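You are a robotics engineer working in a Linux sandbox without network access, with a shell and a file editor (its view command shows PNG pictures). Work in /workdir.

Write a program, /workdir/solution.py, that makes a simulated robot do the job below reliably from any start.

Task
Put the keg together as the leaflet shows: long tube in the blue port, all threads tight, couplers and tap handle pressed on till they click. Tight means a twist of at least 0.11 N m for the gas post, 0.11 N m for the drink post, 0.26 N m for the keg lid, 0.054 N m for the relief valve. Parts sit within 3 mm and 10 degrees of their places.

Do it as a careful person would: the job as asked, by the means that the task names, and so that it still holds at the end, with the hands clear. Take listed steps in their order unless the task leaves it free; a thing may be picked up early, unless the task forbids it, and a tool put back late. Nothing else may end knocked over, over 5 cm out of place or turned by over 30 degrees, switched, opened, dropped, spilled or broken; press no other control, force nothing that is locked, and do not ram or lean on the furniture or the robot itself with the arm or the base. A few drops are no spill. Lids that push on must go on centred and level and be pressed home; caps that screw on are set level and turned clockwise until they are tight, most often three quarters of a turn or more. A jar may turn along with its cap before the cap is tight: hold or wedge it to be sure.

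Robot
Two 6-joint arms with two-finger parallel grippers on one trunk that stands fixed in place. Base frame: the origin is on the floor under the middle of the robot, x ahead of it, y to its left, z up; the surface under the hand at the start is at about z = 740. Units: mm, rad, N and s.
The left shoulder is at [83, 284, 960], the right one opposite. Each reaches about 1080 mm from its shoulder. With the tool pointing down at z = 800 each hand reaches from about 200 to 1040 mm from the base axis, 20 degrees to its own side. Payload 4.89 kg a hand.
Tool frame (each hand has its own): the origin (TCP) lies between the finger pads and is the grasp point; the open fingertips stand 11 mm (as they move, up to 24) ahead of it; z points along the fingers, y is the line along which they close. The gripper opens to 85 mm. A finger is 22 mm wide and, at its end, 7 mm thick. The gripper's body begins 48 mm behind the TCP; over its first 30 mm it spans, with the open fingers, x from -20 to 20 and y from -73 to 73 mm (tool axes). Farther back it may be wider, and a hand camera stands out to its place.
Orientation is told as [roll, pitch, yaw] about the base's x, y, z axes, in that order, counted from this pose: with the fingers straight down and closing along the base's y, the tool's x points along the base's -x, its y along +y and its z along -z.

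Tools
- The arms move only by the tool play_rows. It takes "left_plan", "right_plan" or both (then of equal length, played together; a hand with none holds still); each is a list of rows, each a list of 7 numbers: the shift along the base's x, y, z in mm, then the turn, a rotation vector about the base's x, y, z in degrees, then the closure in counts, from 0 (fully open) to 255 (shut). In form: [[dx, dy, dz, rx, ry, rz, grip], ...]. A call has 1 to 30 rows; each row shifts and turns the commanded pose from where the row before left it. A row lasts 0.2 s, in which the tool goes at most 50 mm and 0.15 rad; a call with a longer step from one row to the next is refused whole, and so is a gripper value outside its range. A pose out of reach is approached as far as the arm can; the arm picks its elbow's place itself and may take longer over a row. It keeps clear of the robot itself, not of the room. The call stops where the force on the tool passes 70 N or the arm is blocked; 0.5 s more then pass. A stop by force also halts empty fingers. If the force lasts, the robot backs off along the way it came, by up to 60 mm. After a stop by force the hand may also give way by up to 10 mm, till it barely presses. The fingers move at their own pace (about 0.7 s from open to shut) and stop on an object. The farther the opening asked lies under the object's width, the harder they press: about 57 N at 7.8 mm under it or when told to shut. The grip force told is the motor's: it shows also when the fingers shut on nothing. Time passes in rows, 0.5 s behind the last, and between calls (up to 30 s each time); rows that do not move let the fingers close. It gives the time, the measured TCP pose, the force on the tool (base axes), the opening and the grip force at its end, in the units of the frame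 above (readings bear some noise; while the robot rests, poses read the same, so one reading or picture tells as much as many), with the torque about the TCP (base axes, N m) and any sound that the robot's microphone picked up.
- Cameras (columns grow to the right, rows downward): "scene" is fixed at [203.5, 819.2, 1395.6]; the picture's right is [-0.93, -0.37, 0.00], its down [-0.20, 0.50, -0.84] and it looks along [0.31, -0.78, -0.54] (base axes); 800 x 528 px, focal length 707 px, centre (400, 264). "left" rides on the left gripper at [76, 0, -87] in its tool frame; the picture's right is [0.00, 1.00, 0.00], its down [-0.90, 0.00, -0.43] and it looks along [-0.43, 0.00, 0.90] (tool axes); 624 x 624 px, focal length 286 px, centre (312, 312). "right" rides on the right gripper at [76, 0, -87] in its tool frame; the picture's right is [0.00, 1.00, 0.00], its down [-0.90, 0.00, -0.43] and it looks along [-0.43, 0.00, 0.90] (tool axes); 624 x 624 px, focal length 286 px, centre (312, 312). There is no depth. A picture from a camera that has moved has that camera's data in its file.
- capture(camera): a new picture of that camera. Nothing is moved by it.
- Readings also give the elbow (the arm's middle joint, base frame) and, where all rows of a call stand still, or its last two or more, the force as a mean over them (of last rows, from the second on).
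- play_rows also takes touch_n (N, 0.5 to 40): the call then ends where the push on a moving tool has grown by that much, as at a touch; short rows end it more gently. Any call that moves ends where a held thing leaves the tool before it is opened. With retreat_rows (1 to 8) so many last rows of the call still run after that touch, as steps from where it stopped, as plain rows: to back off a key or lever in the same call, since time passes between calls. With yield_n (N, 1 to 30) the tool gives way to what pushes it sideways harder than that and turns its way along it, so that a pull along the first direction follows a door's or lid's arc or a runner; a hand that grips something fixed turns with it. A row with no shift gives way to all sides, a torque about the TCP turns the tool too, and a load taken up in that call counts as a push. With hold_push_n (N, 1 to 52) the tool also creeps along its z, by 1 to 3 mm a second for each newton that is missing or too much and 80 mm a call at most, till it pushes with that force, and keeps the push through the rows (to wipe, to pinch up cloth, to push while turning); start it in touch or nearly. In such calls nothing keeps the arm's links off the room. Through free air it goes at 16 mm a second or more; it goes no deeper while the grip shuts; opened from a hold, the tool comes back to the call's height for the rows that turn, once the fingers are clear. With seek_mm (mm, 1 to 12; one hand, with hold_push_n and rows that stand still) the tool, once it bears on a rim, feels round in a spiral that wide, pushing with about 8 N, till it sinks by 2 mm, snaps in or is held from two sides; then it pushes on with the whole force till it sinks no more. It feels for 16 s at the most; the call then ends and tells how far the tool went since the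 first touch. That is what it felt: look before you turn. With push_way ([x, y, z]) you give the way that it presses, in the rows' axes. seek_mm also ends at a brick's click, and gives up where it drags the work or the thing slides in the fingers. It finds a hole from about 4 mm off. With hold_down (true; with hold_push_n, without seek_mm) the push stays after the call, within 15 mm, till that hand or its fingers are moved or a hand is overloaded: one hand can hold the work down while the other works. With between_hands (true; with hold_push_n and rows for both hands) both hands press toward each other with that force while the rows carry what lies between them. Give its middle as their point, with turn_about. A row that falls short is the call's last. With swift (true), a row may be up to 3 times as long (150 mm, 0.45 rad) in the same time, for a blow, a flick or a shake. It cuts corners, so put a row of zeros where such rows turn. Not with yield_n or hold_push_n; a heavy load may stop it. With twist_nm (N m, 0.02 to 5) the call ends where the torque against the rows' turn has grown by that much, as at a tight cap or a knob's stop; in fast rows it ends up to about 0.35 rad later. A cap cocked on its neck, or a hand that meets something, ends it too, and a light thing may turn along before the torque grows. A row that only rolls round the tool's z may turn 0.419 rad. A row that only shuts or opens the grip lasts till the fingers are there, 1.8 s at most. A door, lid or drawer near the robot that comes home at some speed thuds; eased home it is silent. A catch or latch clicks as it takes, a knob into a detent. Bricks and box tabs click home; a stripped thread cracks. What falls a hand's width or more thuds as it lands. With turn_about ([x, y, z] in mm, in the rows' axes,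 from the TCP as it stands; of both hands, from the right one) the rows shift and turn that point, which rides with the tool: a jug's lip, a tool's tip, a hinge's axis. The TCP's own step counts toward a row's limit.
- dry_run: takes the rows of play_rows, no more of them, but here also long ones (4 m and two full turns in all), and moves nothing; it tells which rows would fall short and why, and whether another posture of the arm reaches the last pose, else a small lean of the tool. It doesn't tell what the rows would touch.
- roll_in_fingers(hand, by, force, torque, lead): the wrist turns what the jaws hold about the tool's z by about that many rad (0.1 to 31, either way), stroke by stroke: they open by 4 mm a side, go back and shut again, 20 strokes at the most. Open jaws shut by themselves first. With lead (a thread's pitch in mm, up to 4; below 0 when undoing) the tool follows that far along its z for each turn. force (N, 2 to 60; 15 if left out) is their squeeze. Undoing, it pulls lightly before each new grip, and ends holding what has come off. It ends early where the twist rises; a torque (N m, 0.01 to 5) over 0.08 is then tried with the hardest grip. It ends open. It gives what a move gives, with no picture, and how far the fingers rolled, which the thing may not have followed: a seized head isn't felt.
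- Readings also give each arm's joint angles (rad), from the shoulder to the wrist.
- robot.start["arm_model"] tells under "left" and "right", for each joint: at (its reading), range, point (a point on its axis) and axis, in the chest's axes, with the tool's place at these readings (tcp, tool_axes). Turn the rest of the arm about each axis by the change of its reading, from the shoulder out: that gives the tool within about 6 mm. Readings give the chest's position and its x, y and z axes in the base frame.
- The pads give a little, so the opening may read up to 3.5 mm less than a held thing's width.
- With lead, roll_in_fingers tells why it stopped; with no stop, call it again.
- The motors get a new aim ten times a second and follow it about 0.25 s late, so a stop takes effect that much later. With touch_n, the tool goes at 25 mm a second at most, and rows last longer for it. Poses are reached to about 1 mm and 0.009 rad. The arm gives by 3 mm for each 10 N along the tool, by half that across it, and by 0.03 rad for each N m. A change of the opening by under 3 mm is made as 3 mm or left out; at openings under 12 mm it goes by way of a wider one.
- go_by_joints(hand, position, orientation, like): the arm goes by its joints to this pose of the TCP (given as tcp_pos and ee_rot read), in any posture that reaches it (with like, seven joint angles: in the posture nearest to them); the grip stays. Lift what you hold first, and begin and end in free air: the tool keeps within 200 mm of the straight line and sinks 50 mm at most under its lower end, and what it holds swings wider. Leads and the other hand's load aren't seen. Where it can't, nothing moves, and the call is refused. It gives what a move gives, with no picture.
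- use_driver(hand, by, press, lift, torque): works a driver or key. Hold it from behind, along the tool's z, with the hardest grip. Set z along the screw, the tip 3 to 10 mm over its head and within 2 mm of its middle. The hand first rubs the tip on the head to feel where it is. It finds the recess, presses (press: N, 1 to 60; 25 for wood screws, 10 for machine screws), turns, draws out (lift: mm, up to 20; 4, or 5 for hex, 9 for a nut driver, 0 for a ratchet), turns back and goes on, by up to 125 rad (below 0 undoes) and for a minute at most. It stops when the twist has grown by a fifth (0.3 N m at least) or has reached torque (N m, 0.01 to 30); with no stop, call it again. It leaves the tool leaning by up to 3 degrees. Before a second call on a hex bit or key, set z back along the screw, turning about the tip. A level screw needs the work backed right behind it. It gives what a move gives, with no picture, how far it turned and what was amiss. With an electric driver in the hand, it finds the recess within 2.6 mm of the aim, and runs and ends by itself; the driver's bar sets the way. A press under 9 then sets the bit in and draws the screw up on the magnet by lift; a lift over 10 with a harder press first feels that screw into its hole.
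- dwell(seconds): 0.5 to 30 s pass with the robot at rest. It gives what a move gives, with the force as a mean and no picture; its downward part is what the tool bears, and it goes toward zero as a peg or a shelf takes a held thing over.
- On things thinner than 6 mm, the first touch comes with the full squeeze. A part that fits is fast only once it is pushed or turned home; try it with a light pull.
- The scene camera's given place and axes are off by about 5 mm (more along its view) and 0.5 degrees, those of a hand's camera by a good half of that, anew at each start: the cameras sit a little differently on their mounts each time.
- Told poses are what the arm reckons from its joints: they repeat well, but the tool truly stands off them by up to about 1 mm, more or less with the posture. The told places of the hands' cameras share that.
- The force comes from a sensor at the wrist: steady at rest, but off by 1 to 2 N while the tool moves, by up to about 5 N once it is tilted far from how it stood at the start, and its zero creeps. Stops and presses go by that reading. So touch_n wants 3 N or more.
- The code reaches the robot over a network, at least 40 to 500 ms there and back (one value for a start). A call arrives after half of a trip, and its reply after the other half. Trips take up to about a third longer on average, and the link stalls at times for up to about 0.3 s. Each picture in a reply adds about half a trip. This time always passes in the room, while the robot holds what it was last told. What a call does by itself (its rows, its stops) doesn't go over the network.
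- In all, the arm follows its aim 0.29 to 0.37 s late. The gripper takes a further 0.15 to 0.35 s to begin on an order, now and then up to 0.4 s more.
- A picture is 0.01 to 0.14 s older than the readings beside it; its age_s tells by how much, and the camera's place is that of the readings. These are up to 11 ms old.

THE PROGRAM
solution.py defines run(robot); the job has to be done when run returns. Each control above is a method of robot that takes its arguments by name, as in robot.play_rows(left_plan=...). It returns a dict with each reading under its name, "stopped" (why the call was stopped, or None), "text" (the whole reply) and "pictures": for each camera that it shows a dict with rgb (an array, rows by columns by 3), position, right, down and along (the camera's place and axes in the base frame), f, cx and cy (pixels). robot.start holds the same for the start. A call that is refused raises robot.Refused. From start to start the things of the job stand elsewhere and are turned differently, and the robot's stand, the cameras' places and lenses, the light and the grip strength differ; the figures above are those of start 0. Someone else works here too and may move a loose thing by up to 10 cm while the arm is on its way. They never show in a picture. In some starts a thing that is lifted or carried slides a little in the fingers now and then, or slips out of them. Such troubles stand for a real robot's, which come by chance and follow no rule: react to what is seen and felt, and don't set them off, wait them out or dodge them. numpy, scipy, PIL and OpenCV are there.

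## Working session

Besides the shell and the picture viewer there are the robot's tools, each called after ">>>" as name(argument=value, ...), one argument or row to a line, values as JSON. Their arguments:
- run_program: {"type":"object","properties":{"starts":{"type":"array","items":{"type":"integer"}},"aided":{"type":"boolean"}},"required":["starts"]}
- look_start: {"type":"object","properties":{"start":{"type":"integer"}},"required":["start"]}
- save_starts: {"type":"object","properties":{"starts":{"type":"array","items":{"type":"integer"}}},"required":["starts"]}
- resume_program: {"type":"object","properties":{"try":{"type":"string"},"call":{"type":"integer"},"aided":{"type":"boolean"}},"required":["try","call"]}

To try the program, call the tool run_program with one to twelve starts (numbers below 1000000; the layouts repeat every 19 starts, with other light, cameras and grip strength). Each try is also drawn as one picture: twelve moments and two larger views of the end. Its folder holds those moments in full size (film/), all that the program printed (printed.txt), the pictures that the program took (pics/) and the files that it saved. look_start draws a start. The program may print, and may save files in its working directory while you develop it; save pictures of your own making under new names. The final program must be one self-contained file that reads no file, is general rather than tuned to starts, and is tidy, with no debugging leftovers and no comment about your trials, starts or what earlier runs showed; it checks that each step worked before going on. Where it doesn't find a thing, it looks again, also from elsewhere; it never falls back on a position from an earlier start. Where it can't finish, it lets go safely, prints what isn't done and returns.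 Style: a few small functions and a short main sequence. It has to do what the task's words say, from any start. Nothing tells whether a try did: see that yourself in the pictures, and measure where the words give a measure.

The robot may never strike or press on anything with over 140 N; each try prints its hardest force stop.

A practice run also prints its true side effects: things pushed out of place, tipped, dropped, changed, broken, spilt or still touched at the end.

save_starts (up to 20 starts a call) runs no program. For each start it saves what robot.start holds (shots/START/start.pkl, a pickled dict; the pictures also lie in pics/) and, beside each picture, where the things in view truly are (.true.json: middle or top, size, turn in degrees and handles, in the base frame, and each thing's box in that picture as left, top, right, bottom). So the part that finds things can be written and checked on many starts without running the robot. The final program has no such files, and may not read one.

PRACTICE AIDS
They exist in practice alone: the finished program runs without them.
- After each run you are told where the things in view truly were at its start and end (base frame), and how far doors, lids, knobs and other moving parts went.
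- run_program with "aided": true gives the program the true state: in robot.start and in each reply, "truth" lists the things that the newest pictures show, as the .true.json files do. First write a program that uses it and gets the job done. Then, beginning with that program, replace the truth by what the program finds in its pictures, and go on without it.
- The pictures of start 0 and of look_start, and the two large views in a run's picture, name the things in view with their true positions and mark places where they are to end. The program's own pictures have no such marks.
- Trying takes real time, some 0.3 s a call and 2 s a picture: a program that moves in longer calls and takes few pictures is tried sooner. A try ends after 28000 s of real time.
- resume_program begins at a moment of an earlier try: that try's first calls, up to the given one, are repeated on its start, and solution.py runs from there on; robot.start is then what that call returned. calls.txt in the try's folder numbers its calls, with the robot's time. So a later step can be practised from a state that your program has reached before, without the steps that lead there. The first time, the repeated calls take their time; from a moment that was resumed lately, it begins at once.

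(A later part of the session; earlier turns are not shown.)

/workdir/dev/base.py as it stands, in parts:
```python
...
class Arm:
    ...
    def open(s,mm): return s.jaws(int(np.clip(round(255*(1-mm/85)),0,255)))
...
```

>>> run_program(
  starts=[121,122,123,124,125],
  aided=false,
)

```text
start 121: the program ran to its end; ended at 2056 s after 1032 calls; force stops 0; side effects: none; picture: runs/040_start121/film.png
truly, at the start (base frame, mm): small keg middle [504.0, 20.0, 813.0], turned -89.0 degrees; short gas tube middle [359.0, 8.0, 769.0], turned 96.0 degrees; sprung poppet middle [371.0, 120.0, 753.0], turned 141.0 degrees; long dip tube middle [566.0, 212.0, 813.0], turned -70.0 degrees; sprung poppet middle [495.0, -106.0, 753.0], turned -45.0 degrees; neck gasket middle [563.0, -186.0, 745.0], turned -175.0 degrees; gas post middle [657.0, 152.0, 751.0], turned -77.0 degrees; gas coupler middle [341.0, -261.0, 753.0], turned 32.0 degrees; drink post middle [680.0, 14.0, 751.0], turned 140.0 degrees; tap coupler middle [387.0, -152.0, 750.0], turned -163.0 degrees; keg lid middle [702.0, -63.0, 755.0], turned -115.0 degrees; relief valve middle [315.0, -179.0, 750.0], turned -24.0 degrees; tap handle middle [319.0, 151.0, 750.0], turned 174.0 degrees; end panel middle [550.0, -336.0, 844.0], turned -90.0 degrees; end panel middle [550.0, -372.0, 844.0], turned -90.0 degrees; short divider middle [428.0, -336.0, 771.0], turned -90.0 degrees
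truly, at the end (base frame, mm): small keg middle [503.0, 20.0, 813.0], turned -89.0 degrees; gas post middle [503.0, 82.0, 890.0], turned 96.0 degrees; gas coupler middle [510.0, 82.0, 918.0], turned -89.0 degrees; drink post middle [504.0, -42.0, 890.0], turned 94.0 degrees; tap coupler middle [487.0, -42.0, 924.0], turned -90.0 degrees; keg lid middle [503.0, 20.0, 889.0], turned -120.0 degrees; relief valve middle [503.0, 20.0, 908.0], turned -74.0 degrees; tap handle middle [504.0, -42.0, 967.0], turned 114.0 degrees; carrying handle middle [376.0, -605.0, 761.0], turned 0.0 degrees; side slat middle [490.0, -444.0, 771.0], turned 0.0 degrees; handle rest middle [375.0, -605.0, 749.0], turned -90.0 degrees; end panel middle [550.0, -372.0, 844.0], turned -90.0 degrees; carrier base middle [495.0, -605.0, 746.0], turned -90.0 degrees; side slat middle [490.0, -408.0, 771.0], turned 0.0 degrees; short divider middle [428.0, -372.0, 771.0], turned -90.0 degrees; end panel middle [550.0, -336.0, 844.0], turned -90.0 degrees
The keg is put together.

start 122: the program ran to its end; ended at 2096 s after 1005 calls; force stops 0; side effects: none; picture: runs/040_start122/film.png
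truly, at the start (base frame, mm): small keg middle [417.0, -15.0, 813.0], turned -82.0 degrees; short gas tube middle [544.0, 92.0, 769.0], turned -18.0 degrees; sprung poppet middle [328.0, 232.0, 753.0], turned 74.0 degrees; long dip tube middle [481.0, 130.0, 813.0], turned -92.0 degrees; sprung poppet middle [284.0, 8.0, 753.0], turned 8.0 degrees; neck gasket middle [435.0, -188.0, 745.0], turned 101.0 degrees; gas post middle [261.0, 240.0, 751.0], turned 34.0 degrees; gas coupler middle [344.0, -192.0, 753.0], turned -26.0 degrees; drink post middle [473.0, 217.0, 751.0], turned 85.0 degrees; tap coupler middle [238.0, -70.0, 750.0], turned -50.0 degrees; keg lid middle [237.0, 117.0, 755.0], turned 153.0 degrees; relief valve middle [262.0, -142.0, 750.0], turned 104.0 degrees; tap handle middle [248.0, 17.0, 750.0], turned 171.0 degrees; end panel middle [450.0, -336.0, 844.0], turned -90.0 degrees; enamel tray middle [460.0, 455.0, 750.0], turned -90.0 degrees; keg leaflet middle [740.0, -13.0, 873.0], turned -96.0 degrees
truly, at the end (base frame, mm): small keg middle [416.0, -17.0, 813.0], turned -83.0 degrees; gas post middle [409.0, 44.0, 890.0], turned 97.0 degrees; gas coupler middle [416.0, 45.0, 918.0], turned -83.0 degrees; drink post middle [424.0, -79.0, 890.0], turned 94.0 degrees; tap coupler middle [407.0, -81.0, 924.0], turned -83.0 degrees; keg lid middle [416.0, -17.0, 889.0], turned 144.0 degrees; relief valve middle [416.0, -17.0, 908.0], turned -84.0 degrees; tap handle middle [424.0, -79.0, 967.0], turned 115.0 degrees; end panel middle [450.0, -372.0, 844.0], turned -90.0 degrees; side slat middle [390.0, -444.0, 771.0], turned 0.0 degrees; carrier base middle [395.0, -605.0, 746.0], turned -90.0 degrees; handle knob middle [500.0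, -545.0, 750.0], turned -90.0 degrees; end panel middle [450.0, -336.0, 844.0], turned -90.0 degrees; small flask middle [280.0, 595.0, 781.0], turned -90.0 degrees; flask funnel middle [280.0, 510.0, 768.0], turned -90.0 degrees; side slat middle [390.0, -408.0, 771.0], turned 0.0 degrees
The keg is put together.

start 123: the program ran to its end; ended at 1974 s after 1052 calls; force stops 0; side effects: none; picture: runs/040_start123/film.png
truly, at the start (base frame, mm): small keg middle [455.0, -45.0, 813.0], turned -90.0 degrees; short gas tube middle [662.0, 93.0, 769.0], turned 23.0 degrees; sprung poppet middle [290.0, 142.0, 753.0], turned 39.0 degrees; long dip tube middle [514.0, 134.0, 813.0], turned -97.0 degrees; sprung poppet middle [343.0, 67.0, 753.0], turned -23.0 degrees; neck gasket middle [486.0, -277.0, 745.0], turned 74.0 degrees; gas post middle [328.0, 7.0, 751.0], turned -29.0 degrees; gas coupler middle [581.0, -334.0, 753.0], turned -164.0 degrees; drink post middle [270.0, 91.0, 751.0], turned 165.0 degrees; tap coupler middle [623.0, -63.0, 750.0], turned 60.0 degrees; keg lid middle [255.0, -313.0, 755.0], turned -104.0 degrees; relief valve middle [344.0, -169.0, 750.0], turned 5.0 degrees; tap handle middle [409.0, -284.0, 750.0], turned 173.0 degrees; end panel middle [500.0, -386.0, 844.0], turned -90.0 degrees; end panel middle [500.0, -422.0, 844.0], turned -90.0 degrees; tube rack middle [442.0, 143.0, 757.0], turned -97.0 degrees
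truly, at the end (base frame, mm): small keg middle [455.0, -45.0, 813.0], turned -90.0 degrees; gas post middle [455.0, 17.0, 890.0], turned 96.0 degrees; gas coupler middle [462.0, 17.0, 918.0], turned -90.0 degrees; drink post middle [455.0, -107.0, 890.0], turned 99.0 degrees; tap coupler middle [437.0, -107.0, 924.0], turned -90.0 degrees; keg lid middle [455.0, -45.0, 889.0], turned -108.0 degrees; relief valve middle [455.0, -45.0, 908.0], turned -82.0 degrees; tap handle middle [455.0, -107.0, 967.0], turned -89.0 degrees; end panel middle [500.0, -422.0, 844.0], turned -90.0 degrees; side slat middle [440.0, -494.0, 771.0], turned 0.0 degrees; end panel middle [500.0, -386.0, 844.0], turned -90.0 degrees; side slat middle [440.0, -458.0, 771.0], turned 0.0 degrees; short divider middle [378.0, -422.0, 771.0], turned -90.0 degrees; carrier base middle [445.0, -655.0, 746.0], turned -90.0 degrees; carrying handle middle [326.0, -655.0, 761.0], turned 0.0 degrees; grooved rack middle [440.0, -440.0, 751.0], turned -90.0 degrees
The keg is put together.

start 124: the program ran to its end; ended at 3011 s after 1391 calls; force stops 0; side effects: none; picture: runs/040_start124/film.png
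truly, at the start (base frame, mm): small keg middle [487.0, -36.0, 813.0], turned -90.0 degrees; short gas tube middle [428.0, -150.0, 769.0], turned -90.0 degrees; sprung poppet middle [330.0, 89.0, 753.0], turned 168.0 degrees; long dip tube middle [607.0, 116.0, 813.0], turned -97.0 degrees; sprung poppet middle [442.0, 178.0, 753.0], turned 36.0 degrees; neck gasket middle [662.0, -225.0, 745.0], turned 41.0 degrees; gas post middle [646.0, -43.0, 751.0], turned -128.0 degrees; gas coupler middle [539.0, -241.0, 753.0], turned -84.0 degrees; drink post middle [380.0, 155.0, 751.0], turned 89.0 degrees; tap coupler middle [453.0, -225.0, 750.0], turned 24.0 degrees; keg lid middle [344.0, -19.0, 755.0], turned -17.0 degrees; relief valve middle [648.0, -316.0, 750.0], turned 26.0 degrees; tap handle middle [497.0, -316.0, 750.0], turned 158.0 degrees; end panel middle [550.0, -422.0, 844.0], turned -90.0 degrees; end panel middle [550.0, -386.0, 844.0], turned -90.0 degrees; carrier leaflet middle [804.0, -615.0, 873.0], turned -90.0 degrees
truly, at the end (base frame, mm): small keg middle [487.0, -36.0, 813.0], turned -90.0 degrees; gas post middle [487.0, 26.0, 890.0], turned -82.0 degrees; gas coupler middle [495.0, 26.0, 918.0], turned -90.0 degrees; drink post middle [487.0, -98.0, 890.0], turned 96.0 degrees; tap coupler middle [469.0, -98.0, 924.0], turned -91.0 degrees; keg lid middle [487.0, -36.0, 889.0], turned -22.0 degrees; relief valve middle [487.0, -36.0, 908.0], turned 111.0 degrees; tap handle middle [487.0, -98.0, 967.0], turned -65.0 degrees; small flask middle [380.0, 545.0, 781.0], turned -90.0 degrees; end panel middle [550.0, -422.0, 844.0], turned -90.0 degrees; side slat middle [490.0, -494.0, 771.0], turned 0.0 degrees; flask funnel middle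 [380.0, 460.0, 768.0], turned -90.0 degrees; side slat middle [490.0, -458.0, 771.0], turned 0.0 degrees; end panel middle [550.0, -386.0, 844.0], turned -90.0 degrees; carrying handle middle [376.0, -655.0, 761.0], turned 0.0 degrees; short divider middle [428.0, -422.0, 771.0], turned -90.0 degrees
Trouble: the right arm was stopped: stopped in row 3 (right hand): the held thing left the tool; the commanded pose is now the measured one
Trouble: the right arm was stopped: stopped in row 2 (right hand): the held thing left the tool; the commanded pose is now the measured one
The keg is put together.

start 125: the program ran to its end; ended at 2136 s after 1121 calls; force stops 0; side effects: none; picture: runs/040_start125/film.png
truly, at the start (base frame, mm): small keg middle [443.0, 78.0, 813.0], turned -80.0 degrees; short gas tube middle [583.0, 48.0, 769.0], turned 48.0 degrees; sprung poppet middle [601.0, 211.0, 753.0], turned -167.0 degrees; long dip tube middle [473.0, 277.0, 813.0], turned -77.0 degrees; sprung poppet middle [590.0, -19.0, 753.0], turned 0.0 degrees; neck gasket middle [257.0, -68.0, 745.0], turned -121.0 degrees; gas post middle [544.0, 320.0, 751.0], turned -118.0 degrees; gas coupler middle [261.0, 22.0, 753.0], turned 169.0 degrees; drink post middle [406.0, 345.0, 751.0], turned 31.0 degrees; tap coupler middle [280.0, -166.0, 750.0], turned -92.0 degrees; keg lid middle [525.0, -95.0, 755.0], turned -36.0 degrees; relief valve middle [349.0, -126.0, 750.0], turned 161.0 degrees; tap handle middle [521.0, -176.0, 750.0], turned -142.0 degrees; end panel middle [450.0, -236.0, 844.0], turned -90.0 degrees; end panel middle [450.0, -272.0, 844.0], turned -90.0 degrees; keg leaflet middle [731.0, 134.0, 873.0], turned -93.0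 degrees
truly, at the end (base frame, mm): small keg middle [443.0, 79.0, 813.0], turned -80.0 degrees; gas post middle [433.0, 140.0, 890.0], turned 99.0 degrees; gas coupler middle [440.0, 141.0, 918.0], turned -81.0 degrees; drink post middle [453.0, 18.0, 890.0], turned 100.0 degrees; tap coupler middle [436.0, 15.0, 924.0], turned -81.0 degrees; keg lid middle [443.0, 79.0, 889.0], turned -43.0 degrees; relief valve middle [443.0, 79.0, 908.0], turned -91.0 degrees; tap handle middle [453.0, 18.0, 967.0], turned 0.0 degrees; enamel tray middle [460.0, 555.0, 750.0], turned -90.0 degrees; carrier base middle [395.0, -505.0, 746.0], turned -90.0 degrees; carrying handle middle [276.0, -505.0, 761.0], turned 0.0 degrees; handle knob middle [500.0, -445.0, 750.0], turned -90.0 degrees; handle rest middle [275.0, -505.0, 749.0], turned -90.0 degrees; side slat middle [390.0, -344.0, 771.0], turned 0.0 degrees; end panel middle [450.0, -272.0, 844.0], turned -90.0 degrees; carrier leaflet middle [704.0, -465.0, 873.0], turned -90.0 degrees
Trouble: the gas post is not where it was seen
The keg is put together.
```

```bash
cd /workdir; cmp solution.py dev/clean_039.py && cmp solution.py runs/040_start125/solution.py && echo same; grep -nE "open\(|pickle|truth|^import|^from|print\(|[^.]log\(" solution.py; grep -n "#" solution.py | grep -iE "start [0-9]|trial|earlier|tried|run [0-9]"; python3 - <<'EOF'
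import glob
from PIL import Image, ImageDraw
fs=sorted(glob.glob('/workdir/runs/039_*/film.png')+glob.glob('/workdir/runs/040_*/film.png'))
M=Image.new('RGB',(4*480,3*300))
for k,f in enumerate(fs):
    g=sorted(glob.glob(f[:-4]+'/*.png'))[-1]
    im=Image.open(g).convert('RGB').resize((480,300)); ImageDraw.Draw(im).text((3,3),f.split('/')[-2],fill=(255,0,255)); M.paste(im,(k%4*480,k//4*300))
M.save('/tmp/m.jpg',quality=90)
EOF
```

```text
same
2:import copy
3:import functools
4:import itertools
6:import cv2
7:import numpy as np
8:from scipy import ndimage
9:from scipy.spatial.transform import Rotation
1370:            print("Trouble:", trouble)
1371:    print("Not done: " + ", ".join(step.kind.name for step in to_do) if to_do else "The keg is put together.")
```

View /tmp/m.jpg

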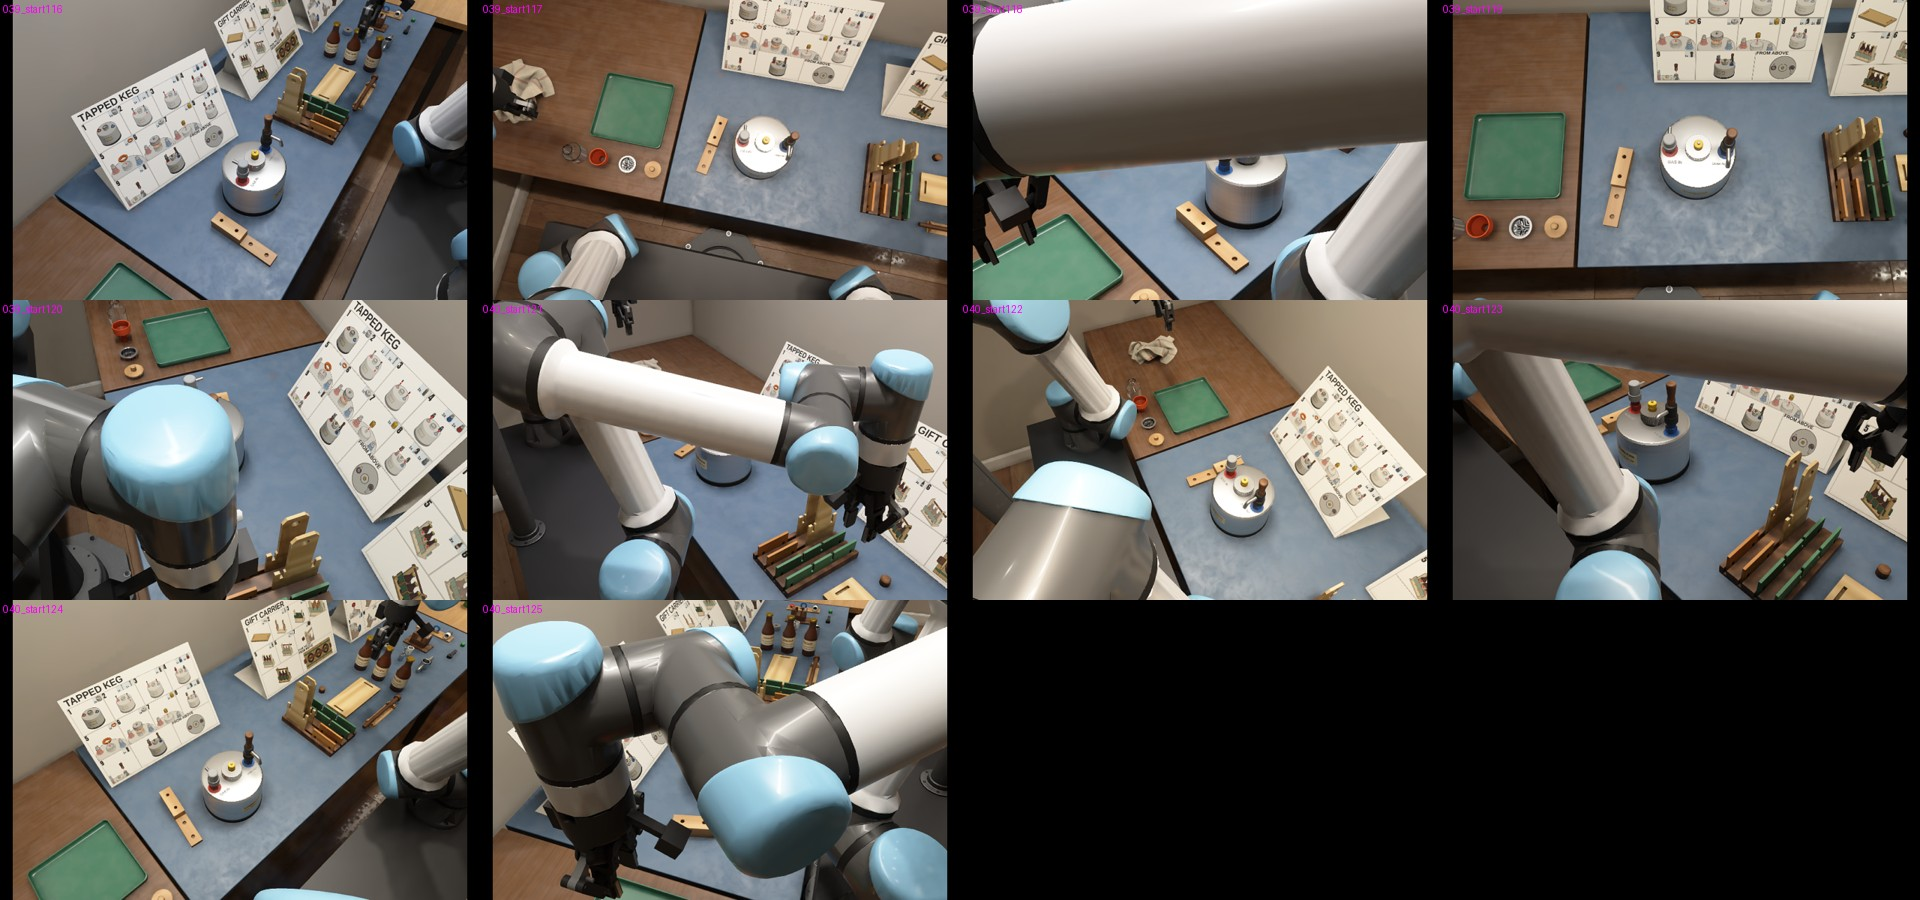

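View /workdir/runs/040_start124/film.png

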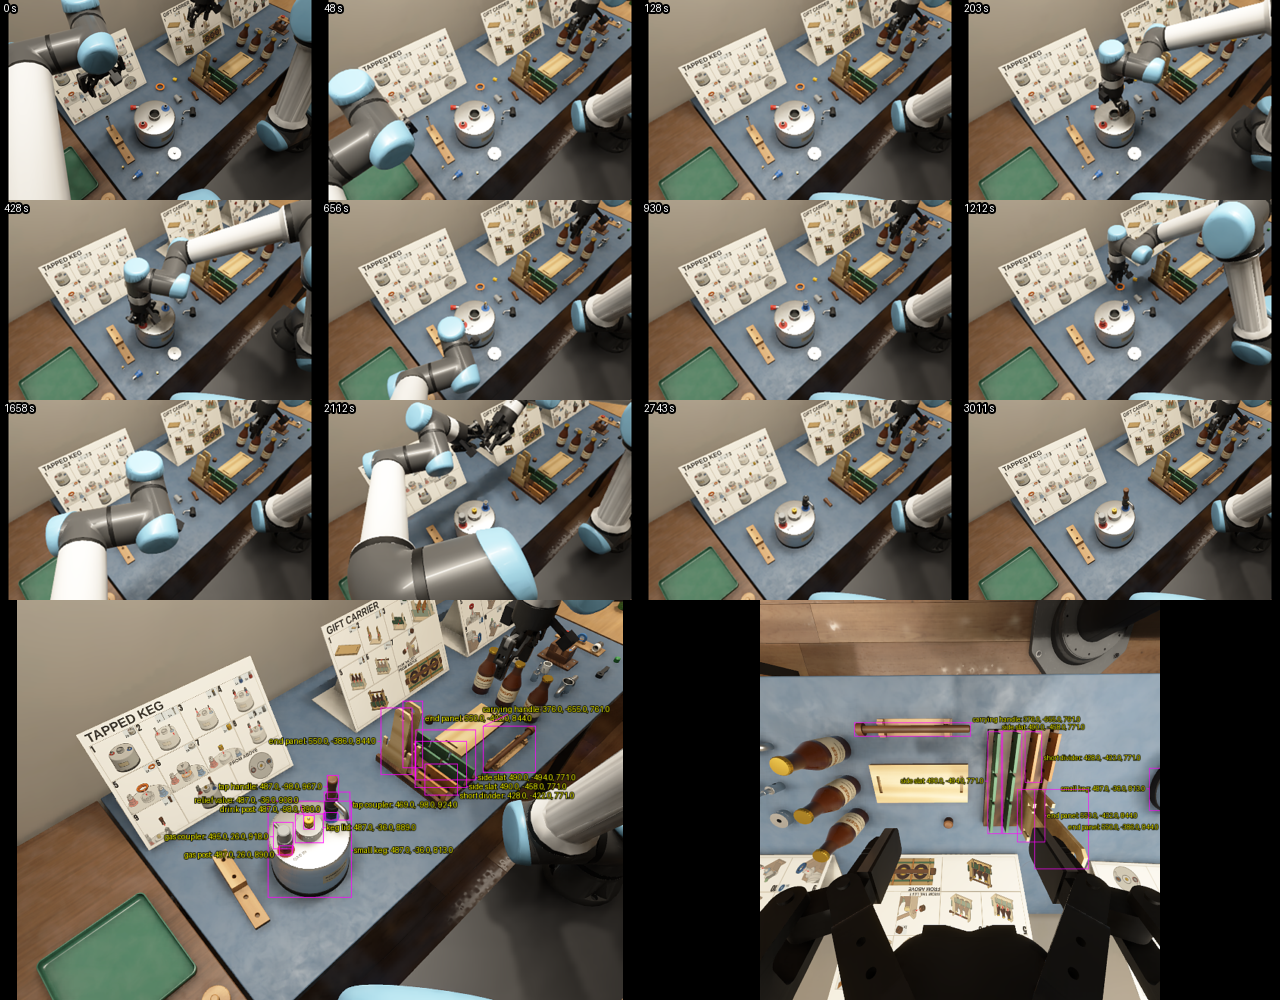

